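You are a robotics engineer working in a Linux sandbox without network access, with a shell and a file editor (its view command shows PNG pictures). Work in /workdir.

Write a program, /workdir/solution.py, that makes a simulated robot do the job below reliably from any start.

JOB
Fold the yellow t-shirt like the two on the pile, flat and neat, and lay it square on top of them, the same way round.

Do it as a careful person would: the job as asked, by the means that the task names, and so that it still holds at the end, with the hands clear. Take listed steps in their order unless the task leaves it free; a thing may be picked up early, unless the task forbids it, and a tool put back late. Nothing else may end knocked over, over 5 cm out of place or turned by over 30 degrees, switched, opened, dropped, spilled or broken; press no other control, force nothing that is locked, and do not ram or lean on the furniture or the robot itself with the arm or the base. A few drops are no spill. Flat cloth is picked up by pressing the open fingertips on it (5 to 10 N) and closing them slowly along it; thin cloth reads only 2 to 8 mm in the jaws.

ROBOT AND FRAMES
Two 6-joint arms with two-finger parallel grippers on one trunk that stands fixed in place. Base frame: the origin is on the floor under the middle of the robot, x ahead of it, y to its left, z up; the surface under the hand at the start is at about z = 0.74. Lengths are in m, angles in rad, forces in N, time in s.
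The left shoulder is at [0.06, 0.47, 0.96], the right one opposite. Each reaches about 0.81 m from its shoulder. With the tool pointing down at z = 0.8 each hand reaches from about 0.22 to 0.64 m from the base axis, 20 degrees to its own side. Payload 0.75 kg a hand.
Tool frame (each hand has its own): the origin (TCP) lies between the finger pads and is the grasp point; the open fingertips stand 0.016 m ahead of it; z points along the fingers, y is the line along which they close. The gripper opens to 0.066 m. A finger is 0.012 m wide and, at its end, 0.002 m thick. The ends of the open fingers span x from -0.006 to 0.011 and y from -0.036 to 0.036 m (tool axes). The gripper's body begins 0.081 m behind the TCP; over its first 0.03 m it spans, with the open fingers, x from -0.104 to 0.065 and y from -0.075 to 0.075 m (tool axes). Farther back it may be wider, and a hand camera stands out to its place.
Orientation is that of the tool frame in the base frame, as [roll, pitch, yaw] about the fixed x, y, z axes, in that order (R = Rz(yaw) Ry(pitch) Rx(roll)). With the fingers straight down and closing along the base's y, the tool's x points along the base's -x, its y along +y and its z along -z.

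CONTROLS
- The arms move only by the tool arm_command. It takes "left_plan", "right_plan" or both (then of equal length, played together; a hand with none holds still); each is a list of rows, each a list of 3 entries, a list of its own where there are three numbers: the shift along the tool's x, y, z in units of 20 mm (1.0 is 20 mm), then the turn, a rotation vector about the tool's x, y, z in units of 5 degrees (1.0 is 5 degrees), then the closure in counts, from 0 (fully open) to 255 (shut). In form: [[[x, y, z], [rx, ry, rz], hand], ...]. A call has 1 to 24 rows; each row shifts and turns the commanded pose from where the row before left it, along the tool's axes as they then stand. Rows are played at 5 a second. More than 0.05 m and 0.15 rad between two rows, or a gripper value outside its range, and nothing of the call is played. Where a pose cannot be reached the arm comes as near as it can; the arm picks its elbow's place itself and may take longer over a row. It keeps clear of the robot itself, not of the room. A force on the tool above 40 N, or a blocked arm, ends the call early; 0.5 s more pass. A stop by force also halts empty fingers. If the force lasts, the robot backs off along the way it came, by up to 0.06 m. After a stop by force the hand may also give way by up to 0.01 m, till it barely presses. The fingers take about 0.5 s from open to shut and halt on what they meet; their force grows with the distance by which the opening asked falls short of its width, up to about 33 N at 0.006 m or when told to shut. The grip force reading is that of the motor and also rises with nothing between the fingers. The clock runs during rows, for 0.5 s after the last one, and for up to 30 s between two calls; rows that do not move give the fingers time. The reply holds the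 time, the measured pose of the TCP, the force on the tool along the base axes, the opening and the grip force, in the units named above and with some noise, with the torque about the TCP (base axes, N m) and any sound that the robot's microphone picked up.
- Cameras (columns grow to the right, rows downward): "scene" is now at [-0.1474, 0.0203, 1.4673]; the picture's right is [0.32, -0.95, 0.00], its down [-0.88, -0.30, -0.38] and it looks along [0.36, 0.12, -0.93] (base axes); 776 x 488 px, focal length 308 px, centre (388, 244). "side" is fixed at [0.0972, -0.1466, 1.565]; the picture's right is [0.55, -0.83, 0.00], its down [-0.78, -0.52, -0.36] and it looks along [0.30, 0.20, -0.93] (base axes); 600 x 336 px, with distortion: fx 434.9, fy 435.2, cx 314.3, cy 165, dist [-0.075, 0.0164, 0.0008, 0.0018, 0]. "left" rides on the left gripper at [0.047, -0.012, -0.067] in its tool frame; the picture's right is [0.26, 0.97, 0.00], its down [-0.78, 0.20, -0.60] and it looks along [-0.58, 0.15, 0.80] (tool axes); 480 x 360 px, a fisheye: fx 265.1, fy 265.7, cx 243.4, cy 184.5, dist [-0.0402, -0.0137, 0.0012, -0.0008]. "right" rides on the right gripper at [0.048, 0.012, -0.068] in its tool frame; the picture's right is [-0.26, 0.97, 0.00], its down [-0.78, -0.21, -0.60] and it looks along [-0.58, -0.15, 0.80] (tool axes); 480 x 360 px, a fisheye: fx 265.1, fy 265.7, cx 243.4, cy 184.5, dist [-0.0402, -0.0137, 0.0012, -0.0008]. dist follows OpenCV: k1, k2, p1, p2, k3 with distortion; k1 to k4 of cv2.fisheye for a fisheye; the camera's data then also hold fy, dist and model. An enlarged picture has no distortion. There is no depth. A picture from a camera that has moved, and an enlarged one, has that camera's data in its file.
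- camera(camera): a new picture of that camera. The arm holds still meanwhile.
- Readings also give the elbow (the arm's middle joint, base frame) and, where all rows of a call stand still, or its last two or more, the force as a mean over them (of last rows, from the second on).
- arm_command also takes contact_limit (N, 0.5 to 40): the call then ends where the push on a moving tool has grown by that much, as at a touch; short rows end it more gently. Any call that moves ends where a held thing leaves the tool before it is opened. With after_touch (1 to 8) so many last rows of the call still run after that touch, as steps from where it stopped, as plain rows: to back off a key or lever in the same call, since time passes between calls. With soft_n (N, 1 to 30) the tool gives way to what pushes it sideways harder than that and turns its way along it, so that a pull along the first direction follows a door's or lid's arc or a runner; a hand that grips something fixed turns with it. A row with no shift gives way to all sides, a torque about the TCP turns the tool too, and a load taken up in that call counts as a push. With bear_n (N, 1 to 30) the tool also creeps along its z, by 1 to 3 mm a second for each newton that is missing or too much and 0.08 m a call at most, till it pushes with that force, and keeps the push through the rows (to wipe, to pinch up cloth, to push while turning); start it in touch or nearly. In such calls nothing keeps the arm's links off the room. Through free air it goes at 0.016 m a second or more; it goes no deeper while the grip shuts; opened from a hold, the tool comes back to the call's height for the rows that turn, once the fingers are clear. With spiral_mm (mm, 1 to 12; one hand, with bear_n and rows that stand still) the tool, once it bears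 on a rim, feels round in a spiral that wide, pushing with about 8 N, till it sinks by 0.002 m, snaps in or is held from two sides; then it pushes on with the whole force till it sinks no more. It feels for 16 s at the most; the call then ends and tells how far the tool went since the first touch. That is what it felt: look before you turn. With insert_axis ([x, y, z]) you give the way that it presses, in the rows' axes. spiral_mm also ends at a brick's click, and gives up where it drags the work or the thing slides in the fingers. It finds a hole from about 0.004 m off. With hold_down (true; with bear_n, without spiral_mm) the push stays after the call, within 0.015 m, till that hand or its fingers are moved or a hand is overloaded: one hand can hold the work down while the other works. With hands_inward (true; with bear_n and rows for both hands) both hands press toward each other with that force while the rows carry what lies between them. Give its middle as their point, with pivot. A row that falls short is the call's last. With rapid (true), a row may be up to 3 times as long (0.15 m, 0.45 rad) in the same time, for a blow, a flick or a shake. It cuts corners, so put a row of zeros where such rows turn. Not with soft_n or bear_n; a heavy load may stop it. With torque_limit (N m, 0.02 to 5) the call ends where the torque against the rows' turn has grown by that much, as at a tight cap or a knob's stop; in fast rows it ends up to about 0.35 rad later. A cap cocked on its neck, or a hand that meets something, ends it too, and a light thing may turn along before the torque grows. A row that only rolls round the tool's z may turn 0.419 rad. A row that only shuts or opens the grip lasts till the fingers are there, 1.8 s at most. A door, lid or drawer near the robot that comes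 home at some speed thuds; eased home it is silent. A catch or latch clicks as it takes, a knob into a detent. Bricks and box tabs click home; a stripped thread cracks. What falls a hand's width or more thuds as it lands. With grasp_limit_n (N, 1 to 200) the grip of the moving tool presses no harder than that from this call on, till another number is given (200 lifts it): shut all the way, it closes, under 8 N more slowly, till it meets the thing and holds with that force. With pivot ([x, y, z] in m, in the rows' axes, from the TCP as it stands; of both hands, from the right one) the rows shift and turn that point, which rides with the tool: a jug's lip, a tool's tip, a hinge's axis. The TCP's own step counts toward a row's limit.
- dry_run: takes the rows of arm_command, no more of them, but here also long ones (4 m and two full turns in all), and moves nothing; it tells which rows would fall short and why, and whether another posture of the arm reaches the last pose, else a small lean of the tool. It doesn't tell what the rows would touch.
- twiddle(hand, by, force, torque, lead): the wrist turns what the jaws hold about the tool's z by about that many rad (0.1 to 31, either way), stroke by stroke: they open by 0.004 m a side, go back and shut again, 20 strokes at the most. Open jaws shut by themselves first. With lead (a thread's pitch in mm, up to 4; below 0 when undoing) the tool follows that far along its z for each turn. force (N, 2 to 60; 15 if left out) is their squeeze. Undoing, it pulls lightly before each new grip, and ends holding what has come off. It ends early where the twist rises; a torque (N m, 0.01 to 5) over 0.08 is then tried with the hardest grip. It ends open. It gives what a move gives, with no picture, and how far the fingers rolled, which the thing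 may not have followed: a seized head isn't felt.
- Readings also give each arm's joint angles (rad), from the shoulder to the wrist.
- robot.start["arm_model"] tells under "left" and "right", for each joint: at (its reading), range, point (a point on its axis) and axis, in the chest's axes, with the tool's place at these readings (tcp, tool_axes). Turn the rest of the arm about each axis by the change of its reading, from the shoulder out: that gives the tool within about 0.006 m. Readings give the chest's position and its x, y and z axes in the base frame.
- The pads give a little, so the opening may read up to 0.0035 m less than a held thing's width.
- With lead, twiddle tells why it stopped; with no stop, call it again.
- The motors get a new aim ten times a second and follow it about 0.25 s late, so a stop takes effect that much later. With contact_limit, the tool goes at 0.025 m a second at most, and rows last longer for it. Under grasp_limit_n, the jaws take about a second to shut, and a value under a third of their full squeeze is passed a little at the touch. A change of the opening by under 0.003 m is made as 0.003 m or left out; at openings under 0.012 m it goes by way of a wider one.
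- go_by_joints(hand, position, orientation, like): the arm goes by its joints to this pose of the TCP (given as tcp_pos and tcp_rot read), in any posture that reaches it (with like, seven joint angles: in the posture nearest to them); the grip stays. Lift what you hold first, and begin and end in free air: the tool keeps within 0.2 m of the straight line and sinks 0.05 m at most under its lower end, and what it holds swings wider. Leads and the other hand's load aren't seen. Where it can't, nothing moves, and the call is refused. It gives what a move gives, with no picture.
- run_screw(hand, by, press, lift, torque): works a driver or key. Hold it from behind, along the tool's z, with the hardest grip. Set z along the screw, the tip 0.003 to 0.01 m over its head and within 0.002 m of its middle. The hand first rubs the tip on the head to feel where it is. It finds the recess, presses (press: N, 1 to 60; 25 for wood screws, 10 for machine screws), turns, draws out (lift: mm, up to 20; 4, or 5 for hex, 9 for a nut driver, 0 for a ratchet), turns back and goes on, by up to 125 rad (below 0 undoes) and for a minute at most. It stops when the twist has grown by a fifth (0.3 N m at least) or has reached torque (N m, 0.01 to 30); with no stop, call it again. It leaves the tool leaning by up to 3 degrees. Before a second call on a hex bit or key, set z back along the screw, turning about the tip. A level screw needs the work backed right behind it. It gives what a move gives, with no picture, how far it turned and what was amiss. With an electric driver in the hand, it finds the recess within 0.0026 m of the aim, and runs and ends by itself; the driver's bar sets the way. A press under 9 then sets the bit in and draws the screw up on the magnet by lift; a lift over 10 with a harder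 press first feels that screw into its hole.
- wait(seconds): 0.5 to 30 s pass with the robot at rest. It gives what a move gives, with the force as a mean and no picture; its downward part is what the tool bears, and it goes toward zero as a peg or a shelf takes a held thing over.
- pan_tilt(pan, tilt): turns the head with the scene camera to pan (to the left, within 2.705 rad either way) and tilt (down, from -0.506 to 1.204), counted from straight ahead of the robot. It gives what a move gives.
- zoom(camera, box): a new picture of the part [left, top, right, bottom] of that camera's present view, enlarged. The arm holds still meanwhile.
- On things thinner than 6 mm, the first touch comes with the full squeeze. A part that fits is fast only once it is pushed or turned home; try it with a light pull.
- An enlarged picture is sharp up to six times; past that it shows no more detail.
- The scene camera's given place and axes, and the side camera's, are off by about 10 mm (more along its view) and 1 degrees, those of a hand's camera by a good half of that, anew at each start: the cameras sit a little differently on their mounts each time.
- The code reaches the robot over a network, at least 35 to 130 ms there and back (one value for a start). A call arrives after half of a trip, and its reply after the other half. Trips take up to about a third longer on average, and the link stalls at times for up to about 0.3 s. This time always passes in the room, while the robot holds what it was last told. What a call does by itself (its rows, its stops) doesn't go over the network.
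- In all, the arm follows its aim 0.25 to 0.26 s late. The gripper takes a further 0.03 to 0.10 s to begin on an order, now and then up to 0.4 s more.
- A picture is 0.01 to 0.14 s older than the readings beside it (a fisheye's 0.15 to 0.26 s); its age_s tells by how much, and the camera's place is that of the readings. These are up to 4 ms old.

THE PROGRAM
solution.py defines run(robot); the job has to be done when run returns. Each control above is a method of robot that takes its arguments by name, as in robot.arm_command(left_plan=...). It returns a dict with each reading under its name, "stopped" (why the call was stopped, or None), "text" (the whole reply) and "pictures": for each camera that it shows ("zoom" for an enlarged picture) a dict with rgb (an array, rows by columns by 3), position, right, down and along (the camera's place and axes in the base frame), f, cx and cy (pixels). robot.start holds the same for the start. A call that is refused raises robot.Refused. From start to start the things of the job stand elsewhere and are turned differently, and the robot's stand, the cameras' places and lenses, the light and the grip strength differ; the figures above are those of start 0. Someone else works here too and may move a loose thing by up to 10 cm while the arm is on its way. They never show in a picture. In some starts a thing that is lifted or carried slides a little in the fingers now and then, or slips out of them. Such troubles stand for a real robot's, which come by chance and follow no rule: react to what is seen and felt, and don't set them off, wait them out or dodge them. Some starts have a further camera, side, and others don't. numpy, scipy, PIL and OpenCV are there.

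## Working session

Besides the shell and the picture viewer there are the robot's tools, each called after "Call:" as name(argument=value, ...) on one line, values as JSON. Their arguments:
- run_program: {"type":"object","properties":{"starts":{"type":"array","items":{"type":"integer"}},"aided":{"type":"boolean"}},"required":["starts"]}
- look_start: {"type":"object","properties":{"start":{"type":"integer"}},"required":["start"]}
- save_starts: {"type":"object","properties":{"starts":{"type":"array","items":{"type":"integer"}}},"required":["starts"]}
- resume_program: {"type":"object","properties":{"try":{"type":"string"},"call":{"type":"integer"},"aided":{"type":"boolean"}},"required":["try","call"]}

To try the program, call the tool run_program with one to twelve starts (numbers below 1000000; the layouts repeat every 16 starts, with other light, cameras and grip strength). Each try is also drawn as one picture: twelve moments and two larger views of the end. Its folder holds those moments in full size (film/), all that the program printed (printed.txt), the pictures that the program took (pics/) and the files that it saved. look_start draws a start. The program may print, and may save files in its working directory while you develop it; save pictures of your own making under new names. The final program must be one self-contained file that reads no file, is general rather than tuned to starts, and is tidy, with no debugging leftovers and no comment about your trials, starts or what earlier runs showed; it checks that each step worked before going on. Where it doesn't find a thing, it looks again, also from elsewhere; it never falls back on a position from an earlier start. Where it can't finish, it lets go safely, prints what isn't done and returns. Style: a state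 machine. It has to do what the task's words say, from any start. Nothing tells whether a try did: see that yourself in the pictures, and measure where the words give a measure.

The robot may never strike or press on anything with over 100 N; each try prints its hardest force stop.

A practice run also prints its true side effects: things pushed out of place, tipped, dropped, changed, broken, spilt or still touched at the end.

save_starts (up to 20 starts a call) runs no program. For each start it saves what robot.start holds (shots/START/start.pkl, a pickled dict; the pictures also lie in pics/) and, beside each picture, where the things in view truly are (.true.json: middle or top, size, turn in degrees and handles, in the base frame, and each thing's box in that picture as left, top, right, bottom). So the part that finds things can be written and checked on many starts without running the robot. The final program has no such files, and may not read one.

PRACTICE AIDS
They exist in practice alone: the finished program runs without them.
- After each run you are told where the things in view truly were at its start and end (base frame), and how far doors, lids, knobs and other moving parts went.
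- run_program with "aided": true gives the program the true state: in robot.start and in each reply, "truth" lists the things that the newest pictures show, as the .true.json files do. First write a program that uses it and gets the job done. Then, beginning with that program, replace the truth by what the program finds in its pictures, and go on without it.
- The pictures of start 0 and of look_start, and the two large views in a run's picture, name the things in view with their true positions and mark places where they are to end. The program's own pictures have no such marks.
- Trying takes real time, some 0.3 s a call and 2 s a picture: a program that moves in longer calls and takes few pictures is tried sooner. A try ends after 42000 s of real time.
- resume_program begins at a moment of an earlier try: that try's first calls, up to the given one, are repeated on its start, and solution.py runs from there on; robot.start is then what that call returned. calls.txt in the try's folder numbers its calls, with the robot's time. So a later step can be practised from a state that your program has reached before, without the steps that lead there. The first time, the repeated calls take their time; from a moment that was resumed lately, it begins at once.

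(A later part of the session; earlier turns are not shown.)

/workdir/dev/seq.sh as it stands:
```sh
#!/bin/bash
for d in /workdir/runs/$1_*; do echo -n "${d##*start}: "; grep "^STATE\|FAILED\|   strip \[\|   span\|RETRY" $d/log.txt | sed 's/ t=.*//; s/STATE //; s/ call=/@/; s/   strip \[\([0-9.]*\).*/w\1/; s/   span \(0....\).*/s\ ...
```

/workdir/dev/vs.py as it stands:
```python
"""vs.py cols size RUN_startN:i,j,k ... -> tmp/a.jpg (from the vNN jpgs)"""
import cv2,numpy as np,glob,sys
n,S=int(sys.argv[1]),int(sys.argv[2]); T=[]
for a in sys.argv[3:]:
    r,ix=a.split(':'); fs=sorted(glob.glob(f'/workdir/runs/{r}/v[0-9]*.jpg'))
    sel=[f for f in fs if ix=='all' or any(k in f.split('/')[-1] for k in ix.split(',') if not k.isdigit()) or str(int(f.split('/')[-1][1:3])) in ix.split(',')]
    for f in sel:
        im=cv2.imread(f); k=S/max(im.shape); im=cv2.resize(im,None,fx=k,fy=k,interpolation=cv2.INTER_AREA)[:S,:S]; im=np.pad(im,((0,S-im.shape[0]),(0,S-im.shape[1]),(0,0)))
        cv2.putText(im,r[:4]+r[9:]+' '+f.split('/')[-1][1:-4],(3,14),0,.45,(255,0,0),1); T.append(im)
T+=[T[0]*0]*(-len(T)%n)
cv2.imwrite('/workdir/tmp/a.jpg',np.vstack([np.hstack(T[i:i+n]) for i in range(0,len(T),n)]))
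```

Call:
run_program(starts=[10,26,42,58,74,90,279,306,320,316,317,319], aided=true)

```text
start 10: the program ran to its end; ended at 205 s after 140 calls; force stops 0; side effects: none; picture: runs/089_start10/film.png
truly, at the start (base frame, m): yellow t-shirt middle [0.506, -0.108, 0.763], its own corners (two of the hem, then the upper outer ends) [[0.456, -0.032, 0.742], [0.426, -0.118, 0.755], [0.444, -0.191, 0.751], [0.589, -0.039, 0.741]], the middle of its top edge [0.513, -0.22, 0.755], 24% lying open; folded blue t-shirt middle [0.356, -0.332, 0.77], turned -130.0 degrees; folded red t-shirt middle [0.365, -0.331, 0.75], turned -133.0 degrees
truly, at the end (base frame, m): yellow t-shirt middle [0.349, -0.379, 0.802], its own corners (two of the hem, then the upper outer ends) [[0.405, -0.387, 0.782], [0.367, -0.419, 0.789], [0.38, -0.399, 0.802], [0.428, -0.439, 0.782]], the middle of its top edge [0.37, -0.473, 0.801], 25% lying open; folded blue t-shirt middle [0.367, -0.379, 0.77], turned -132.0 degrees; folded red t-shirt middle [0.367, -0.335, 0.75], turned -130.0 degrees
open_heap failed: the shirt lies out of reach
flatten failed: a hand fell short of its way
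The shirt lies folded on the pile.

start 26: the program ran to its end; ended at 274 s after 185 calls; force stops 1, the hardest at 52 N; side effects: none; picture: runs/089_start26/film.png
truly, at the start (base frame, m): yellow t-shirt middle [0.506, -0.108, 0.763], its own corners (two of the hem, then the upper outer ends) [[0.456, -0.032, 0.742], [0.426, -0.118, 0.755], [0.444, -0.191, 0.751], [0.589, -0.039, 0.741]], the middle of its top edge [0.513, -0.22, 0.755], 24% lying open; folded blue t-shirt middle [0.356, -0.332, 0.77], turned -130.0 degrees; folded red t-shirt middle [0.365, -0.331, 0.75], turned -133.0 degrees
truly, at the end (base frame, m): yellow t-shirt middle [0.652, -0.048, 0.754], its own corners (two of the hem, then the upper outer ends) [[0.494, 0.118, 0.74], [0.517, -0.013, 0.745], [0.747, -0.19, 0.741], [0.581, -0.068, 0.741]], the middle of its top edge [0.763, -0.147, 0.764], 35% lying open; folded blue t-shirt middle [0.356, -0.332, 0.77], turned -130.0 degrees; folded red t-shirt middle [0.365, -0.331, 0.75], turned -133.0 degrees
open_heap failed: the shirt lies out of reach
hang_by_ends failed: the shirt lies out of reach
open_heap failed: the shirt lies out of reach
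hang_by_ends failed: the shirt seems to have been moved
Not done: the shirt could not be spread flat, so it is not folded.

start 42: the program ran to its end; ended at 279 s after 202 calls; force stops 2, the hardest at 46 N; side effects: none; picture: runs/089_start42/film.png
truly, at the start (base frame, m): yellow t-shirt middle [0.506, -0.108, 0.763], its own corners (two of the hem, then the upper outer ends) [[0.456, -0.032, 0.742], [0.426, -0.118, 0.755], [0.444, -0.191, 0.751], [0.589, -0.039, 0.741]], the middle of its top edge [0.513, -0.22, 0.755], 24% lying open; folded blue t-shirt middle [0.356, -0.332, 0.77], turned -130.0 degrees; folded red t-shirt middle [0.365, -0.331, 0.75], turned -133.0 degrees
truly, at the end (base frame, m): yellow t-shirt middle [0.462, -0.112, 0.758], its own corners (two of the hem, then the upper outer ends) [[0.423, -0.024, 0.742], [0.391, -0.08, 0.773], [0.634, -0.167, 0.756], [0.362, -0.055, 0.741]], the middle of its top edge [0.51, -0.223, 0.742], 39% lying open; folded blue t-shirt middle [0.356, -0.332, 0.77], turned -130.0 degrees; folded red t-shirt middle [0.365, -0.331, 0.75], turned -133.0 degrees
lay_open failed: stopped in row 13 (right hand): the held thing left the tool; the commanded pose is now the measured one

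start 58: the program ran to its end; ended at 287 s after 207 calls; force stops 4, the hardest at 46 N; side effects: none; picture: runs/089_start58/film.png
truly, at the start (base frame, m): yellow t-shirt middle [0.506, -0.108, 0.763], its own corners (two of the hem, then the upper outer ends) [[0.456, -0.032, 0.742], [0.426, -0.118, 0.755], [0.444, -0.191, 0.751], [0.589, -0.039, 0.741]], the middle of its top edge [0.513, -0.22, 0.755], 24% lying open; folded blue t-shirt middle [0.356, -0.332, 0.77], turned -130.0 degrees; folded red t-shirt middle [0.365, -0.331, 0.75], turned -133.0 degrees
truly, at the end (base frame, m): yellow t-shirt middle [0.47, -0.128, 0.753], its own corners (two of the hem, then the upper outer ends) [[0.495, 0.033, 0.75], [0.417, -0.111, 0.761], [0.433, -0.137, 0.741], [0.608, -0.09, 0.762]], the middle of its top edge [0.522, -0.262, 0.742], 44% lying open; folded blue t-shirt middle [0.356, -0.332, 0.77], turned -130.0 degrees; folded red t-shirt middle [0.365, -0.331, 0.75], turned -133.0 degrees
hang_by_ends failed: the shirt lies out of reach
hang_by_ends failed: the right hand holds no cloth

start 74: the program ran to its end; ended at 267 s after 176 calls; force stops 1, the hardest at 40 N; side effects: none; picture: runs/089_start74/film.png
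truly, at the start (base frame, m): yellow t-shirt middle [0.506, -0.108, 0.763], its own corners (two of the hem, then the upper outer ends) [[0.456, -0.032, 0.742], [0.426, -0.118, 0.755], [0.444, -0.191, 0.751], [0.589, -0.039, 0.741]], the middle of its top edge [0.513, -0.22, 0.755], 24% lying open; folded blue t-shirt middle [0.356, -0.332, 0.77], turned -130.0 degrees; folded red t-shirt middle [0.365, -0.331, 0.75], turned -133.0 degrees
truly, at the end (base frame, m): yellow t-shirt middle [0.589, -0.18, 0.754], its own corners (two of the hem, then the upper outer ends) [[0.505, -0.041, 0.742], [0.537, -0.012, 0.749], [0.604, -0.212, 0.741], [0.714, -0.213, 0.746]], the middle of its top edge [0.648, -0.356, 0.766], 42% lying open; folded blue t-shirt middle [0.356, -0.332, 0.77], turned -130.0 degrees; folded red t-shirt middle [0.365, -0.331, 0.75], turned -133.0 degrees
open_heap failed: the shirt lies out of reach
open_heap failed: the shirt lies out of reach
open_heap failed: the shirt lies out of reach
open_heap failed: the shirt lies out of reach
Not done: the shirt could not be spread flat, so it is not folded.

start 90: the program ran to its end; ended at 279 s after 187 calls; force stops 2, the hardest at 42 N; side effects: none; picture: runs/089_start90/film.png
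truly, at the start (base frame, m): yellow t-shirt middle [0.506, -0.108, 0.763], its own corners (two of the hem, then the upper outer ends) [[0.456, -0.032, 0.742], [0.426, -0.118, 0.755], [0.444, -0.191, 0.751], [0.589, -0.039, 0.741]], the middle of its top edge [0.513, -0.22, 0.755], 24% lying open; folded blue t-shirt middle [0.356, -0.332, 0.77], turned -130.0 degrees; folded red t-shirt middle [0.365, -0.331, 0.75], turned -133.0 degrees
truly, at the end (base frame, m): yellow t-shirt middle [0.641, -0.052, 0.753], its own corners (two of the hem, then the upper outer ends) [[0.472, 0.102, 0.728], [0.608, 0.005, 0.752], [0.673, -0.228, 0.741], [0.662, -0.01, 0.741]], the middle of its top edge [0.703, -0.187, 0.759], 38% lying open; folded blue t-shirt middle [0.356, -0.332, 0.77], turned -130.0 degrees; folded red t-shirt middle [0.365, -0.331, 0.75], turned -133.0 degrees
hang_by_ends failed: the shirt lies out of reach

start 279: the program ran to its end; ended at 201 s after 125 calls; force stops 1, the hardest at 45 N; side effects: none; picture: runs/089_start279/film.png
truly, at the start (base frame, m): yellow t-shirt middle [0.396, -0.179, 0.763], its own corners (two of the hem, then the upper outer ends) [[0.31, -0.211, 0.742], [0.388, -0.259, 0.755], [0.463, -0.259, 0.752], [0.348, -0.083, 0.741]], the middle of its top edge [0.507, -0.198, 0.755], 24% lying open; folded blue t-shirt middle [0.415, -0.45, 0.77], turned -96.0 degrees; folded red t-shirt middle [0.42, -0.445, 0.75], turned -99.0 degrees
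truly, at the end (base frame, m): yellow t-shirt middle [0.416, -0.461, 0.792], its own corners (two of the hem, then the upper outer ends) [[0.472, -0.406, 0.79], [0.471, -0.502, 0.791], [0.466, -0.521, 0.789], [0.489, -0.474, 0.786]], the middle of its top edge [0.525, -0.479, 0.774], 33% lying open; folded blue t-shirt middle [0.42, -0.456, 0.77], turned -91.0 degrees; folded red t-shirt middle [0.425, -0.456, 0.75], turned -92.0 degrees
The shirt lies folded on the pile.

start 306: the program ran to its end; ended at 140 s after 95 calls; force stops 0; side effects: none; picture: runs/089_start306/film.png
truly, at the start (base frame, m): yellow t-shirt middle [0.468, 0.116, 0.763], its own corners (two of the hem, then the upper outer ends) [[0.377, 0.11, 0.742], [0.437, 0.041, 0.755], [0.509, 0.02, 0.752], [0.449, 0.222, 0.741]], the middle of its top edge [0.568, 0.065, 0.755], 24% lying open; folded blue t-shirt middle [0.538, -0.18, 0.77], turned -74.0 degrees; folded red t-shirt middle [0.541, -0.17, 0.75], turned -77.0 degrees
truly, at the end (base frame, m): yellow t-shirt middle [0.523, -0.168, 0.795], its own corners (two of the hem, then the upper outer ends) [[0.59, -0.121, 0.787], [0.6, -0.197, 0.791], [0.547, -0.12, 0.806], [0.578, -0.175, 0.787]], the middle of its top edge [0.622, -0.139, 0.777], 27% lying open
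The shirt lies folded on the pile.

start 320: the program ran to its end; ended at 165 s after 113 calls; force stops 0; side effects: none; picture: runs/089_start320/film.png
truly, at the start (base frame, m): yellow t-shirt middle [0.369, -0.062, 0.763], its own corners (two of the hem, then the upper outer ends) [[0.282, -0.093, 0.742], [0.359, -0.142, 0.755], [0.434, -0.143, 0.752], [0.322, 0.035, 0.741]], the middle of its top edge [0.479, -0.083, 0.755], 24% lying open; folded blue t-shirt middle [0.355, -0.246, 0.77], turned -97.0 degrees; folded red t-shirt middle [0.36, -0.241, 0.75], turned -100.0 degrees
truly, at the end (base frame, m): yellow t-shirt middle [0.341, -0.211, 0.796], its own corners (two of the hem, then the upper outer ends) [[0.418, -0.184, 0.786], [0.406, -0.235, 0.804], [0.383, -0.194, 0.799], [0.377, -0.228, 0.793]], the middle of its top edge [0.436, -0.244, 0.782], 27% lying open; folded blue t-shirt middle [0.351, -0.206, 0.77], turned -95.0 degrees; folded red t-shirt middle [0.355, -0.216, 0.75], turned -100.0 degrees
open_heap failed: the shirt lies out of reach
Not done: the folded shirt does not lie square on the pile.

start 316: the program ran to its end; ended at 191 s after 118 calls; force stops 0; side effects: none; picture: runs/089_start316/film.png
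truly, at the start (base frame, m): yellow t-shirt middle [0.398, 0.009, 0.763], its own corners (two of the hem, then the upper outer ends) [[0.308, 0.024, 0.742], [0.352, -0.057, 0.755], [0.418, -0.093, 0.752], [0.403, 0.117, 0.741]], the middle of its top edge [0.486, -0.062, 0.755], 24% lying open; folded blue t-shirt middle [0.447, -0.284, 0.77], turned -83.0 degrees; folded red t-shirt middle [0.452, -0.275, 0.75], turned -85.0 degrees
truly, at the end (base frame, m): yellow t-shirt middle [0.425, -0.295, 0.796], its own corners (two of the hem, then the upper outer ends) [[0.512, -0.259, 0.793], [0.52, -0.336, 0.79], [0.447, -0.253, 0.81], [0.452, -0.335, 0.795]], the middle of its top edge [0.52, -0.277, 0.792], 24% lying open; folded blue t-shirt middle [0.422, -0.283, 0.77], turned -70.0 degrees; folded red t-shirt middle [0.439, -0.276, 0.75], turned -75.0 degrees
Not done: the folded shirt does not lie square on the pile.

start 317: the program ran to its end; ended at 140 s after 94 calls; force stops 0; side effects: none; picture: runs/089_start317/film.png
truly, at the start (base frame, m): yellow t-shirt middle [0.327, 0.021, 0.763], its own corners (two of the hem, then the upper outer ends) [[0.236, 0.013, 0.742], [0.298, -0.055, 0.755], [0.37, -0.074, 0.752], [0.305, 0.126, 0.741]], the middle of its top edge [0.429, -0.027, 0.755], 24% lying open; folded blue t-shirt middle [0.348, -0.272, 0.77], turned -72.0 degrees; folded red t-shirt middle [0.351, -0.261, 0.75], turned -75.0 degrees
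truly, at the end (base frame, m): yellow t-shirt middle [0.325, -0.253, 0.796], its own corners (two of the hem, then the upper outer ends) [[0.385, -0.191, 0.785], [0.391, -0.27, 0.798], [0.363, -0.198, 0.8], [0.343, -0.261, 0.791]], the middle of its top edge [0.418, -0.207, 0.782], 26% lying open; folded blue t-shirt middle [0.332, -0.247, 0.77], turned -70.0 degrees; folded red t-shirt middle [0.34, -0.24, 0.75], turned -76.0 degrees
Not done: the folded shirt does not lie square on the pile.

start 319: the program ran to its end; ended at 144 s after 96 calls; force stops 0; side effects: none; picture: runs/089_start319/film.png
truly, at the start (base frame, m): yellow t-shirt middle [0.399, 0.098, 0.763], its own corners (two of the hem, then the upper outer ends) [[0.309, 0.112, 0.742], [0.353, 0.031, 0.755], [0.419, -0.005, 0.752], [0.404, 0.205, 0.741]], the middle of its top edge [0.487, 0.027, 0.755], 24% lying open; folded blue t-shirt middle [0.439, -0.136, 0.77], turned -84.0 degrees; folded red t-shirt middle [0.444, -0.128, 0.75], turned -86.0 degrees
truly, at the end (base frame, m): yellow t-shirt middle [0.43, -0.117, 0.796], its own corners (two of the hem, then the upper outer ends) [[0.481, -0.082, 0.787], [0.494, -0.16, 0.787], [0.472, -0.092, 0.811], [0.475, -0.116, 0.786]], the middle of its top edge [0.53, -0.093, 0.781], 27% lying open
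The shirt lies folded on the pile.
```

```bash
cd /workdir; for s in 279 306 320 316 317 319; do echo == $s; grep -E "result|  strip \[|piles" runs/089_start$s/log.txt | cut -c1-170 | tail -9; done; dev/seq.sh 089
```

```text
== 279
   piles [('folded b', [0.381, -0.226, 0.77], -86.0), ('folded r', [0.386, -0.224, 0.75], -88.0)]
   strip [0.17  0.367] [0.659 0.058] [-1.    -0.026] ends 0.017 0.379
   piles [('folded b', [0.381, -0.226, 0.77], -86.0), ('folded r', [0.386, -0.224, 0.75], -88.0)]
   result size [0.017 0.011] low [-0.007 -0.003] high [0.01  0.008] turn 1.0 out 0.008
   piles [('folded b', [0.379, -0.221, 0.77], -85.0), ('folded r', [0.385, -0.219, 0.75], -87.0)]
   result size [0.018 0.013] low [-0.014 -0.004] high [0.004 0.009] turn 4.0 out 0.004
   piles [('folded b', [0.379, -0.221, 0.77], -85.0), ('folded r', [0.385, -0.219, 0.75], -87.0)]
   result size [0.022 0.014] low [-0.019 -0.005] high [0.003 0.009] turn 3.0 out 0.005
   piles [('folded b', [0.42, -0.456, 0.77], -91.0), ('folded r', [0.425, -0.456, 0.75], -92.0)]
== 306
   piles []
   piles []
   strip [0.157 0.372] [0.644 0.104] [-0.998  0.07 ] ends 0.012 0.382
   piles []
   result size [0.01 0.  ] low [-0.014  0.001] high [-0.004  0.001] turn -2.0 out 0.006
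   piles []
   result size [ 0.005 -0.001] low [-0.041  0.012] high [-0.037  0.011] turn -4.0 out 0.007
   piles []
   result size [-0.005  0.001] low [-0.012  0.011] high [-0.018  0.011] turn -3.0 out 0.006
== 320
   piles [('folded b', [0.355, -0.246, 0.77], -97.0), ('folded r', [0.36, -0.241, 0.75], -100.0)]
   piles [('folded b', [0.355, -0.246, 0.77], -97.0), ('folded r', [0.36, -0.241, 0.75], -100.0)]
   strip [0.165 0.381] [0.624 0.092] [-0.999  0.044] ends 0.011 0.386
   piles [('folded b', [0.355, -0.246, 0.77], -97.0), ('folded r', [0.36, -0.241, 0.75], -100.0)]
   result size [-0.002  0.002] low [0.007 0.007] high [0.005 0.009] turn -3.0 out 0.005
   piles [('folded b', [0.354, -0.222, 0.77], -97.0), ('folded r', [0.36, -0.223, 0.75], -101.0)]
   result size [-0.007  0.003] low [-0.016  0.01 ] high [-0.023  0.013] turn -2.0 out 0.006
   piles [('folded b', [0.351, -0.206, 0.77], -95.0), ('folded r', [0.355, -0.216, 0.75], -100.0)]
   result size [-0.009  0.005] low [-0.029  0.013] high [-0.039  0.018] turn -1.0 out 0.006
== 316
   piles [('folded b', [0.424, -0.223, 0.77], -72.0), ('folded r', [0.428, -0.217, 0.75], -75.0)]
   result size [-0.009  0.004] low [ 0.006 -0.008] high [-0.003 -0.004] turn -0.0 out 0.010
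   piles [('folded b', [0.402, -0.192, 0.77], -64.0), ('folded r', [0.418, -0.197, 0.75], -73.0)]
   result size [-0.018  0.007] low [-0.022 -0.002] high [-0.04   0.005] turn 0.0 out 0.008
   piles [('folded b', [0.391, -0.171, 0.77], -61.0), ('folded r', [0.41, -0.183, 0.75], -71.0)]
   result size [-0.019  0.003] low [-0.034  0.004] high [-0.053  0.007] turn -5.0 out 0.009
   piles [('folded b', [0.426, -0.237, 0.77], -71.0), ('folded r', [0.442, -0.252, 0.75], -81.0)]
   piles [('folded b', [0.426, -0.303, 0.77], -77.0), ('folded r', [0.444, -0.298, 0.75], -81.0)]
   piles [('folded b', [0.422, -0.283, 0.77], -70.0), ('folded r', [0.439, -0.276, 0.75], -75.0)]
== 317
   piles [('folded b', [0.348, -0.272, 0.77], -72.0), ('folded r', [0.351, -0.261, 0.75], -75.0)]
   piles [('folded b', [0.348, -0.272, 0.77], -72.0), ('folded r', [0.351, -0.261, 0.75], -75.0)]
   strip [0.158 0.381] [0.635 0.08 ] [-0.997  0.078] ends 0.019 0.392
   piles [('folded b', [0.348, -0.272, 0.77], -72.0), ('folded r', [0.351, -0.261, 0.75], -75.0)]
   result size [-0.01   0.008] low [-0.007 -0.004] high [-0.018  0.004] turn 4.0 out 0.012
   piles [('folded b', [0.333, -0.248, 0.77], -70.0), ('folded r', [0.341, -0.242, 0.75], -76.0)]
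   result size [-0.017  0.009] low [-0.027  0.   ] high [-0.044  0.009] turn 2.0 out 0.009
   piles [('folded b', [0.332, -0.247, 0.77], -70.0), ('folded r', [0.34, -0.24, 0.75], -76.0)]
   result size [-0.015  0.008] low [-0.017  0.003] high [-0.032  0.011] turn -2.0 out 0.013
== 319
   piles []
   piles []
   strip [0.152 0.358] [0.622 0.107] [-0.998  0.061] ends 0.018 0.371
   piles []
   result size [0.001 0.007] low [-0.006 -0.001] high [-0.005  0.006] turn -1.0 out 0.003
   piles []
   result size [-0.004  0.009] low [-0.005 -0.003] high [-0.009  0.006] turn 0.0 out 0.003
   piles []
   result size [-0.005  0.01 ] low [-0.016 -0.002] high [-0.021  0.008] turn 2.0 out 0.005
10: assess@10 open_heap@14 !the shirt lies out of reach ! slide_shirt@14 assess@18 open_heap@22 spread@28 s0.387 lay_open@36 assess@38 hang_by_crease@42 R['left'] stretch_crease@54 s0.323 check_strip@63 w0.171 take_strip@67 R['left', 'right'] R['left'] lay_on_table@85 take_packet@92 R['right'] lay_on_pile@120 flatten@129 !a hand fell short of its way ! recover@132 check_pile@136 
26: assess@8 open_heap@12 !the shirt lies out of reach ! slide_shirt@12 assess@16 open_heap@20 spread@26 s0.247 s0.248 s0.247 recover@39 assess@44 open_heap@48 spread@53 s0.346 s0.352 recover@77 assess@82 open_heap@86 spread@93 s0.379 lay_open@100 assess@102 hang_by_ends@106 !the shirt lies out of reach ! slide_shirt@106 assess@112 open_heap@116 spread@122 s0.369 lay_open@127 assess@129 open_heap@133 !the shirt lies out of reach ! slide_shirt@133 assess@139 open_heap@143 spread@149 s0.372 lay_open@153 assess@155 open_heap@159 spread@165 s0.393 lay_open@168 assess@170 hang_by_ends@174 !the shirt seems to have been m! recover@176 assess@180 
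279: assess@8 open_heap@12 spread@19 s0.387 lay_open@27 assess@29 hang_by_crease@33 R['right'] stretch_crease@45 s0.316 check_strip@54 w0.17 fetch_pile@58 check_strip@61 w0.17 take_strip@65 R['right'] lay_on_pile@86 flatten@95 check_pile@101 square_up@104 check_pile@108 square_up@111 check_pile@115 return_pile@118 
306: assess@8 open_heap@12 spread@18 s0.389 lay_open@26 assess@28 hang_by_crease@32 R['right'] stretch_crease@44 s0.334 check_strip@54 w0.157 take_strip@58 lay_on_pile@64 flatten@73 check_pile@77 square_up@80 check_pile@84 square_up@87 check_pile@91 
316: assess@8 open_heap@12 spread@18 s0.385 lay_open@26 assess@28 hang_by_crease@32 stretch_crease@38 s0.337 check_strip@48 w0.143 fetch_pile@52 check_strip@55 w0.143 take_strip@59 R['right'] lay_on_pile@69 flatten@78 check_pile@82 square_up@85 check_pile@89 square_up@92 check_pile@96 return_pile@99 return_pile@105 return_pile@111 
317: assess@8 open_heap@12 spread@18 s0.387 lay_open@26 assess@28 hang_by_crease@32 stretch_crease@38 s0.347 check_strip@49 w0.158 take_strip@53 R['right'] lay_on_pile@63 flatten@72 check_pile@76 square_up@79 check_pile@83 square_up@86 check_pile@90 
319: assess@8 open_heap@12 spread@18 s0.387 lay_open@26 assess@28 hang_by_crease@32 stretch_crease@38 s0.347 check_strip@49 w0.152 take_strip@53 R['right'] lay_on_pile@65 flatten@74 check_pile@78 square_up@81 check_pile@85 square_up@88 check_pile@92 
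320: assess@8 open_heap@12 !the shirt lies out of reach ! slide_shirt@12 assess@17 open_heap@21 spread@27 s0.387 lay_open@35 assess@37 hang_by_crease@41 stretch_crease@47 s0.351 check_strip@58 w0.165 take_strip@62 R['right'] lay_on_pile@78 flatten@87 check_pile@93 square_up@98 check_pile@102 square_up@105 check_pile@109 
42: assess@8 open_heap@12 spread@18 s0.263 s0.264 recover@34 assess@39 open_heap@43 spread@49 s0.348 s0.350 s0.349 recover@72 assess@77 open_heap@81 R['left'] spread@93 s0.374 lay_open@101 assess@103 hang_by_ends@107 R['left'] spread@131 s0.369 lay_open@138 !stopped in row 13 (right hand)! recover@139 assess@146 hang_by_ends@150 R['left'] spread@169 s0.356 s0.352 s0.353 recover@193 assess@198 hang_by_ends@202 
58: assess@8 open_heap@12 spread@18 s0.261 recover@34 assess@39 open_heap@43 spread@49 s0.354 s0.351 s0.352 recover@73 assess@78 open_heap@82 R['left'] spread@95 s0.381 lay_open@102 assess@104 hang_by_ends@108 !the shirt lies out of reach ! slide_shirt@108 assess@114 open_heap@118 spread@124 s0.387 lay_open@128 assess@130 hang_by_ends@134 spread@140 s0.352 s0.351 recover@165 assess@170 hang_by_ends@174 R['right'] !the right hand holds no cloth ! recover@199 assess@203 open_heap@207 
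74: assess@8 open_heap@12 !the shirt lies out of reach ! slide_shirt@12 assess@16 open_heap@20 spread@26 s0.249 s0.248 s0.249 recover@39 assess@44 open_heap@48 spread@53 s0.370 lay_open@61 assess@63 open_heap@67 !the shirt lies out of reach ! slide_shirt@67 assess@73 open_heap@77 spread@84 s0.383 lay_open@89 assess@91 open_heap@95 spread@101 s0.388 lay_open@105 assess@107 open_heap@111 R['right'] spread@129 s0.384 lay_open@133 assess@135 open_heap@139 !the shirt lies out of reach ! slide_shirt@139 assess@145 open_heap@149 spread@155 s0.387 lay_open@159 assess@161 open_heap@165 !the shirt lies out of reach ! slide_shirt@165 assess@171 
90: assess@8 open_heap@12 spread@18 s0.260 s0.261 s0.260 recover@34 assess@39 open_heap@43 spread@49 s0.340 s0.354 s0.362 recover@72 assess@77 open_heap@81 spread@86 s0.378 lay_open@94 assess@96 hang_by_ends@100 !the shirt lies out of reach ! slide_shirt@100 assess@106 open_heap@110 spread@117 s0.379 lay_open@122 assess@124 hang_by_ends@128 spread@134 s0.349 s0.350 s0.348 recover@159 assess@164 open_heap@168 spread@174 s0.384 lay_open@181 assess@183 open_heap@187 
```

```bash
cd /workdir; python3 dev/vs.py 4 400 089_start10:all; sed -n '/STATE take_strip/,$p' runs/089_start10/log.txt | cut -c1-230 | grep -v "pile ends" | head -120
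```

```text
STATE take_strip call=67 t=92.7 real=1061
   pinch left meet [ 0.444 -0.06 ] place [ 0.441 -0.065] cost 0.40 fingers [ 0.508 -0.397 -0.765] y [0.616 0.788 0.   ] right meet [ 0.538 -0.133] place [ 0.534 -0.138] cost 0.58 fingers [ 0.083 -0.055 -0.995] y [0.555 0.832 0.   
  . t=98.4 real=1065 n=17 l:[ 0.44  -0.062  0.791] lag[-1  3  6] F[-6 10  4] o=58.3 r:[ 0.534 -0.139  0.788] lag[ 0 -1  3] F[-4 -4  2] o=57.8
  . t=99.7 real=1074 n=3 l:[ 0.442 -0.066  0.752] lag[0 2 5] F[-6 12  6] o=58.3 r:[ 0.536 -0.138  0.75 ] lag[2 0 3] F[-3 -2  3] o=57.6
  . t=100.4 real=1087 n=1 l:[ 0.442 -0.067  0.749] lag[1 0 7] F[-7 12  6] o=58.3 r:[ 0.536 -0.137  0.746] lag[2 0 4] F[-2 -3  5] o=57.8
  . t=101.2 real=1102 n=1 l:[ 0.443 -0.068  0.748] lag[ 2 -1 10] F[-5 10  8] o=58.1 r:[ 0.537 -0.136  0.745] lag[3 1 7] F[0 0 7] o=58.0
   roll left 0.2 T[0.11, 0.19, 0.17] right -0.5 T[-0.21, 0.39, -0.05]
   depth left 0.0110
   depth right 0.0110
  . t=104.1 real=1164 n=9 l:[ 0.441 -0.06   0.758] lag[ -4   2 -12] F[  5 -10  -8] o=4.9 r:[ 0.534 -0.135  0.756] lag[ -3  -3 -14] F[ 7  5 -5] o=5.1
   RETRY ['left', 'right']
  . t=106.5 real=1209 n=9 l:[ 0.444 -0.065  0.748] lag[ 3  3 -8] F[  7 -12  -7] o=57.6 r:[ 0.531 -0.137  0.745] lag[ -3   0 -11] F[18 13  1] o=58.5
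  . t=107.2 real=1221 n=1 l:[ 0.441 -0.062  0.749] lag[ 0  5 -7] F[-2  5  0] o=57.8 r:[ 0.53  -0.138  0.746] lag[ -4   0 -10] F[16 13  0] o=58.5
  . t=108.4 real=1235 n=3 l:[ 0.444 -0.067  0.751] lag[-1  3  4] F[-6 13  5] o=57.8 r:[ 0.532 -0.136  0.747] lag[ 1 -1  0] F[7 4 1] o=58.5
  . t=109.2 real=1244 n=1 l:[ 0.444 -0.067  0.75 ] lag[0 2 8] F[-5 11  7] o=57.6 r:[ 0.533 -0.135  0.746] lag[2 0 4] F[6 4 3] o=58.7
  . t=109.9 real=1252 n=1 l:[ 0.445 -0.069  0.749] lag[ 1  1 11] F[-7 11  9] o=57.6 r:[ 0.534 -0.134  0.746] lag[3 1 8] F[0 0 7] o=58.7
   roll left -3.3 T[0.12, 0.2, 0.19] right -3.8 T[-0.15, 0.38, -0.07]
   depth left 0.0110
   depth right 0.0110
  . t=112.3 real=1287 n=9 l:[ 0.446 -0.063  0.759] lag[ -3   2 -11] F[  9 -14  -9] o=4.8 r:[ 0.53  -0.137  0.752] lag[ -4  -7 -18] F[ 0  0 -7] o=6.0
   RETRY ['left']
  . t=114.7 real=1317 n=9 l:[ 0.448 -0.066  0.75 ] lag[ 3  3 -6] F[  9 -14  -1] o=58.5
  . t=115.4 real=1326 n=1 l:[ 0.444 -0.067  0.748] lag[-1  3 -8] F[  9 -16  -1] o=58.5
  . t=116.6 real=1341 n=3 l:[ 0.447 -0.071  0.753] lag[-1  1  6] F[-6  9  6] o=58.5
  . t=117.4 real=1349 n=1 l:[ 0.447 -0.071  0.748] lag[-1  1  6] F[-7 12  8] o=58.5
  . t=118.1 real=1360 n=1 l:[ 0.448 -0.073  0.748] lag[ 0 -1 10] F[-7 12  9] o=58.5
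   roll left 3.3 T[0.23, 0.11, 0.13]
   depth left 0.0110
  . t=120.7 real=1392 n=9 l:[ 0.449 -0.066  0.755] lag[ -2   2 -15] F[ 11 -16  -8] o=6.0
STATE lay_on_table call=85 t=120.7 real=1392
  . t=123.6 real=1423 n=8 l:[ 0.452 -0.049  0.997] lag[ 11   8 -13] F[ 9 -8 -6] o=6.0 r:[ 0.529 -0.12   0.995] lag[-14  17 -15] F[13 12  1] o=5.4
  . t=126.7 real=1460 n=10 l:[ 0.599 -0.119  0.932] lag[-23 -23   4] F[-14   3   8] o=6.0 r:[ 0.538 -0.194  0.934] lag[0 1 6] F[4 2 4] o=5.3
  . t=129.2 real=1500 n=11 l:[ 0.494 -0.016  0.802] lag[  8 -35  33] F[ 1 -4  2] o=5.8 r:[ 0.432 -0.099  0.802] lag[ 30 -18  36] F[5 3 3] o=5.3
   TEXT ['time_s: 129.2', 'right hand out of reach, approached as far as the arm can: row 9 (row 9: joint 6 at its end (1 is at the shoulder); short by 0.01 m and 0.017 rad)']
  . t=131.1 real=1522 n=6 l:[0.533 0.035 0.859] lag[ 10  17 -23] F[19 -9 -8] o=29.8 r:[ 0.396 -0.139  0.864] lag[ -8  -6 -19] F[ 0  0 -7] o=30.3
STATE take_packet call=92 t=131.1 real=1522
  . t=131.8 real=1525 n=1 l:[0.533 0.036 0.889] lag[ 10  17 -21] F[20 -9 -6] o=29.8
   by joints left [ 0.002 -0.    -0.001] None [-0.456, -0.677, 0.0, 2.3, 0.279, 1.408, -1.189]
  . t=139.3 real=1530 n=21 l:[0.24  0.501 1.009] lag[ 0  1 -1] F[4 3 2] o=32.6 r:[ 0.222 -0.494  0.998] lag[-18   6 -12] F[ 0  0 -7] o=33.2
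   piles [('folded b', [0.367, -0.379, 0.77], -132.0), ('folded r', [0.367, -0.335, 0.75], -130.0)]
   truth look [[0.572, -0.115, 0.745], [0.542, -0.149, 0.746], [0.5, -0.119, 0.756], [0.549, -0.129, 0.765]] [0.564, -0.167, 0.745] open 0.25 top 0.793 corners [[0.462, 0.004], [0.394, -0.131], [0.525, -0.219], [0.607, -0.085]]
   packet [0.156 0.17 ] [ 0.484 -0.088] [-0.804  0.595] spot [ 0.49 -0.07] [-0.766  0.643]
   pinch right meet [ 0.432 -0.05 ] place [ 0.428 -0.048] cost 0.03 fingers [ 0.285  0.385 -0.878] y [-0.804  0.595  0.   ]
  . t=144.0 real=1538 n=12 r:[ 0.424 -0.057  0.778] lag[ -4 -10  -7] F[-6 -7  3] o=56.3
  . t=145.3 real=1553 n=3 r:[ 0.432 -0.049  0.748] lag[ 1 -8  1] F[-7 -8 12] o=56.1
  . t=146.0 real=1564 n=1 r:[ 0.434 -0.045  0.748] lag[ 3 -5  6] F[-7 -8 15] o=55.9
   roll right 1.0 T[-0.52, -0.04, -0.06]
   depth right 0.0064
  . t=154.6 real=1663 n=9 r:[ 0.43  -0.049  0.752] lag[ -4  -6 -18] F[ 6  8 -6] o=4.3
   RETRY ['right']
  . t=157.0 real=1690 n=9 r:[ 0.428 -0.042  0.747] lag[-3 -1 -9] F[ 6  7 -2] o=56.3
  . t=157.8 real=1701 n=1 r:[ 0.429 -0.044  0.746] lag[ -3  -3 -10] F[ 7  8 -2] o=56.3
  . t=159.0 real=1718 n=3 r:[ 0.43  -0.044  0.746] lag[-5  0 -1] F[0 1 6] o=56.3
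  . t=159.8 real=1728 n=1 r:[ 0.431 -0.042  0.745] lag[-3  1  3] F[-3 -3 11] o=56.3
  . t=160.5 real=1735 n=1 r:[ 0.432 -0.041  0.745] lag[-3  2  7] F[-4 -4 14] o=56.3
   roll right -2.4 T[-0.42, 0.01, -0.22]
   depth right 0.0089
  . t=168.5 real=1827 n=9 r:[ 0.433 -0.053  0.752] lag[ -4  -8 -18] F[ 8  9 -8] o=3.6
   RETRY ['right']
  . t=171.1 real=1861 n=9 r:[ 0.43  -0.046  0.744] lag[ -5  -3 -12] F[-1  0 -1] o=56.6
  . t=171.8 real=1872 n=1 r:[ 0.428 -0.045  0.746] lag[ -6  -2 -10] F[-3 -1  2] o=56.4
  . t=173.0 real=1887 n=3 r:[ 0.431 -0.045  0.746] lag[-6  0 -1] F[-6 -4  9] o=56.4
  . t=173.8 real=1897 n=1 r:[ 0.434 -0.044  0.746] lag[-4  2  4] F[-7 -7 14] o=56.3
   roll right 4.5 T[-0.47, 0.01, 0.08]
   depth right 0.0060
  . t=176.2 real=1927 n=9 r:[ 0.436 -0.053  0.751] lag[ -5  -5 -19] F[ 8  9 -8] o=4.4
   RETRY ['right']
  . t=178.5 real=1955 n=9 r:[ 0.432 -0.047  0.746] lag[ -5  -2 -10] F[ 8  7 -2] o=56.3
  . t=179.6 real=1967 n=2 r:[ 0.435 -0.051  0.746] lag[ -3  -6 -10] F[6 6 0] o=56.3
  . t=180.8 real=1978 n=3 r:[ 0.435 -0.051  0.744] lag[-6 -3 -3] F[-5 -6  8] o=56.3
  . t=181.5 real=1987 n=1 r:[ 0.437 -0.048  0.743] lag[-3 -1  1] F[-7 -7 12] o=56.4
  . t=182.3 real=1995 n=1 r:[ 0.439 -0.046  0.743] lag[-2  1  5] F[-6 -7 14] o=56.3
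   roll right -5.4 T[-0.43, 0.0, -0.23]
   depth right 0.0060
  . t=184.6 real=2025 n=9 r:[ 0.441 -0.057  0.751] lag[ -3  -7 -19] F[ 7 10 -7] o=4.8
STATE lay_on_pile call=120 t=184.6 real=2025
  . t=186.4 real=2045 n=6 r:[ 0.445 -0.073  0.987] lag[ -3 -11 -23] F[ 0  1 -6] o=4.6
   pile again [ 0. -0.]
  . t=189.1 real=2071 n=9 r:[ 0.416 -0.442  0.96 ] lag[-17  -3  -8] F[1 1 4] o=4.6
  . t=191.9 real=2107 n=11 r:[ 0.291 -0.317  0.802] lag[-14  -1  -6] F[-5 -4 -1] o=4.6
  . t=193.8 real=2127 n=6 r:[ 0.27  -0.297  0.879] lag[-14  -2  -9] F[-1  0 -6] o=40.6
STATE flatten call=129 t=193.8 real=2127
  . t=194.8 real=2128 n=2 l:[0.238 0.5   1.007] lag[-2  0 -3] F[0 0 0] o=32.6
  . t=196.2 real=2129 n=4 r:[ 0.251 -0.355  0.896] lag[-9  1 -4] F[5 3 1] o=40.6
  . t=197.3 real=2130 n=24 r:[ 0.25  -0.353  0.874] lag[-94 -84  65] F[ 2 -2  5] o=40.6
   TEXT ['time_s: 197.3', "right hand out of reach, approached as far as the arm can: row 2 (row 2: the arm would meet the robot's body; short by 0.009 m and 0.0 rad)"]
   FAILED a hand fell short of its way 
STATE recover call=132 t=197.3 real=2130
STATE release call=132 t=197.3 real=2130
  . t=198.4 real=2131 n=3 l:[0.237 0.522 1.035] lag[-3 -3 -5] F[-3 -4 -6] o=32.6
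  . t=200.0 real=2132 n=3 r:[ 0.244 -0.376  0.897] lag[-6  2 -7] F[ 2  3 -6] o=31.6
   by joints left [-0.     0.    -0.001] None [-0.463, -0.681, 0.0, 2.302, 0.281, 1.415, -1.196]
   by joints right [-0.003  0.002 -0.006] None [-0.499, -0.731, 0.0, 2.342, 0.283, 1.438, -1.222]
STATE check_pile call=136 t=202.5 real=2134
  . t=203.4 real=2135 n=2 l:[0.24  0.5   1.008] lag[ 0  0 -2] F[4 3 3] o=32.6 r:[ 0.237 -0.499  1.005] lag[-3  1 -5] F[-3  2 -6] o=31.6
   piles [('folded b', [0.367, -0.379, 0.77], -132.0), ('folded r', [0.367, -0.335, 0.75], -130.0)]
   truth look [[0.405, -0.387, 0.782], [0.367, -0.419, 0.789], [0.38, -0.399, 0.802], [0.428, -0.439, 0.782]] [0.37, -0.473, 0.801] open 0.25 top 0.836 corners [[0.344, -0.283], [0.242, -0.376], [0.356, -0.491], [0.472, -0.382]]
   TRUE on pile: corners [[-56.0, 81.0], [81.0, 95.0], [91.0, -67.0], [-68.0, -80.0]] centre [12. 13.] neck [ 68. -65.] own [[-19.0, -34.0], [30.0, -27.0], [6.0, -23.0], [4.0, -85.0]] top 0.836 pile [0.367, -0.379, 0.77] -132.0
   result size [-0.009 -0.001] low [0.017 0.015] high [0.009 0.014] turn 3.0 out 0.006
   packet edges L [68. 65. 67. 68. 62. 59. 58. 54.] R [87. 93. 93. 92. 90. 85. 83. 85.] ends [[-72, -73, -86], [48, 105, 102]] print [21. -3.]
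STATE finish call=139 t=203.4 real=2136
  . t=204.6 real=2137 n=2 l:[0.24  0.5   1.008] lag[ 0  0 -2] F[4 2 3] o=32.6 r:[ 0.238 -0.499  1.005] lag[-2  1 -5] F[-2  1 -5] o=31.6
```

View /workdir/tmp/a.jpg

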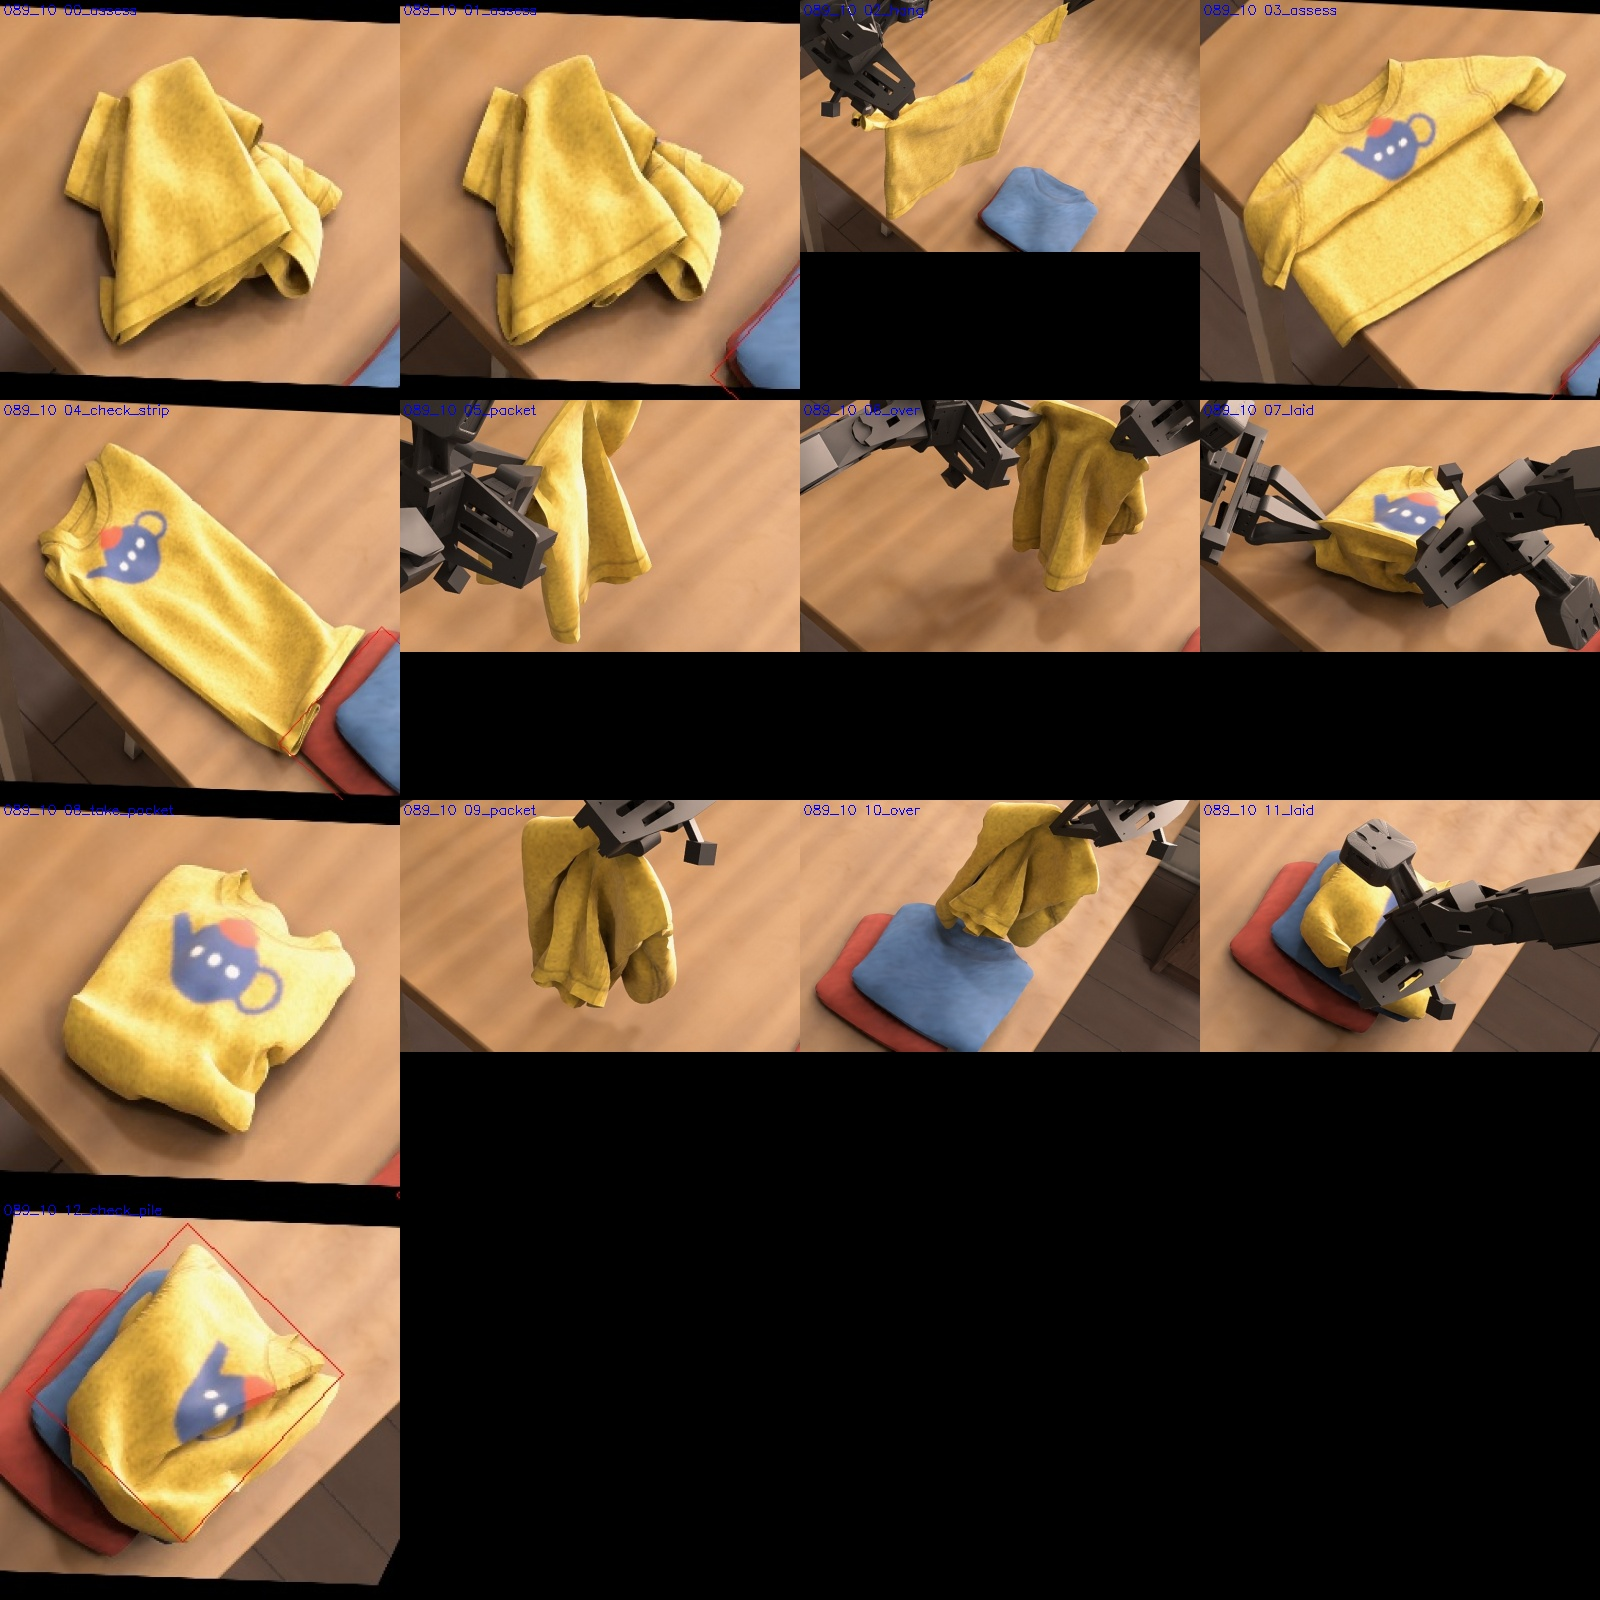

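```bash
cd /workdir; for s in 10 26 42 58 74 90; do echo == $s; grep -E "pinch" runs/089_start$s/log.txt | head -1 | cut -c1-330; sed -n '/STATE open_heap/,/STATE spread/p' runs/089_start$s/log.txt | grep "^  \. " | awk '/o=[0-9]\.[0-9] r/{print; exit}' | cut -c1-200; done; python3 dev/vs.py 4 400 089_start26:0,1,2,3 089_start42:0,1,2,3 089_start58:0,1,2,3 089_start90:0,1,2,4
```

```text
== 10
   pinch left meet [ 0.519 -0.024] place [ 0.514 -0.026] cost 1.18 fingers [ 0.194 -0.614 -0.765] y [ 0.953  0.301 -0.   ] right meet [ 0.399 -0.177] place [ 0.403 -0.182] cost 0.19 fingers [ 0.225  0.192 -0.955] y [-0.65  0.76  0.  ]
  . t=36.9 real=339 n=9 l:[ 0.517 -0.027  0.756] lag[ -3   1 -14] F[ 16 -14  -9] o=4.4 r:[ 0.399 -0.177  0.768] lag[ 0  0 -2] F[ 6  6 -6] o=2.7
== 26
   pinch left meet [ 0.491 -0.011] place [ 0.486 -0.014] cost 0.14 fingers [ 0.222 -0.425 -0.878] y [0.886 0.464 0.   ] right meet [ 0.469 -0.204] place [ 0.475 -0.204] cost 0.46 fingers [ 0.026  0.294 -0.955] y [-0.996  0.088 -0.   ]
  . t=34.9 real=227 n=9 l:[ 0.485 -0.012  0.751] lag[ -6   1 -19] F[ 0 -1 -6] o=3.3 r:[ 0.47  -0.204  0.763] lag[ 2 -1 -7] F[ 9  5 -6] o=3.6
== 42
   pinch left meet [ 0.526 -0.009] place [ 0.521 -0.012] cost 0.14 fingers [ 0.246 -0.412 -0.878] y [0.858 0.513 0.   ] right meet [ 0.51  -0.202] place [ 0.516 -0.202] cost 0.35 fingers [ 0.055  0.562 -0.825] y [-0.995  0.097  0.   ]
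  . t=22.6 real=96 n=9 l:[ 0.523 -0.011  0.755] lag[ -4  -1 -15] F[ 18 -17  -8] o=2.6 r:[ 0.513 -0.199  0.763] lag[ 2  3 -7] F[11  3 -6] o=2.4
== 58
   pinch left meet [ 0.528 -0.009] place [ 0.523 -0.012] cost 0.14 fingers [ 0.283 -0.489 -0.825] y [ 0.866  0.501 -0.   ] right meet [ 0.51  -0.202] place [ 0.516 -0.203] cost 0.35 fingers [ 0.037  0.478 -0.878] y [-0.997  0.077 -0.   ]
  . t=23.6 real=100 n=9 l:[ 0.525 -0.01   0.753] lag[ -4   0 -17] F[ 13 -13  -8] o=3.5 r:[ 0.512 -0.201  0.761] lag[ 1  1 -9] F[11  5 -6] o=2.1
== 74
   pinch left meet [ 0.493 -0.01 ] place [ 0.487 -0.012] cost 0.16 fingers [ 0.199 -0.436 -0.878] y [0.91  0.415 0.   ] right meet [ 0.464 -0.203] place [ 0.469 -0.203] cost 0.46 fingers [ 0.023  0.295 -0.955] y [-0.997  0.078 -0.   ]
  . t=35.4 real=213 n=9 l:[ 0.488 -0.01   0.754] lag[ -5   1 -16] F[ 9 -9 -7] o=2.8 r:[ 0.463 -0.203  0.762] lag[ 1 -1 -8] F[10  6 -7] o=3.1
== 90
   pinch left meet [ 0.528 -0.008] place [ 0.523 -0.01 ] cost 0.15 fingers [ 0.268 -0.497 -0.825] y [0.88  0.474 0.   ] right meet [ 0.508 -0.201] place [ 0.514 -0.202] cost 0.34 fingers [ 0.055  0.476 -0.878] y [-0.993  0.114  0.   ]
  . t=24.4 real=98 n=9 l:[ 0.524 -0.008  0.754] lag[ -5   1 -16] F[10 -7 -8] o=2.5 r:[ 0.51  -0.201  0.761] lag[ 2 -1 -9] F[10  5 -7] o=2.2
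```

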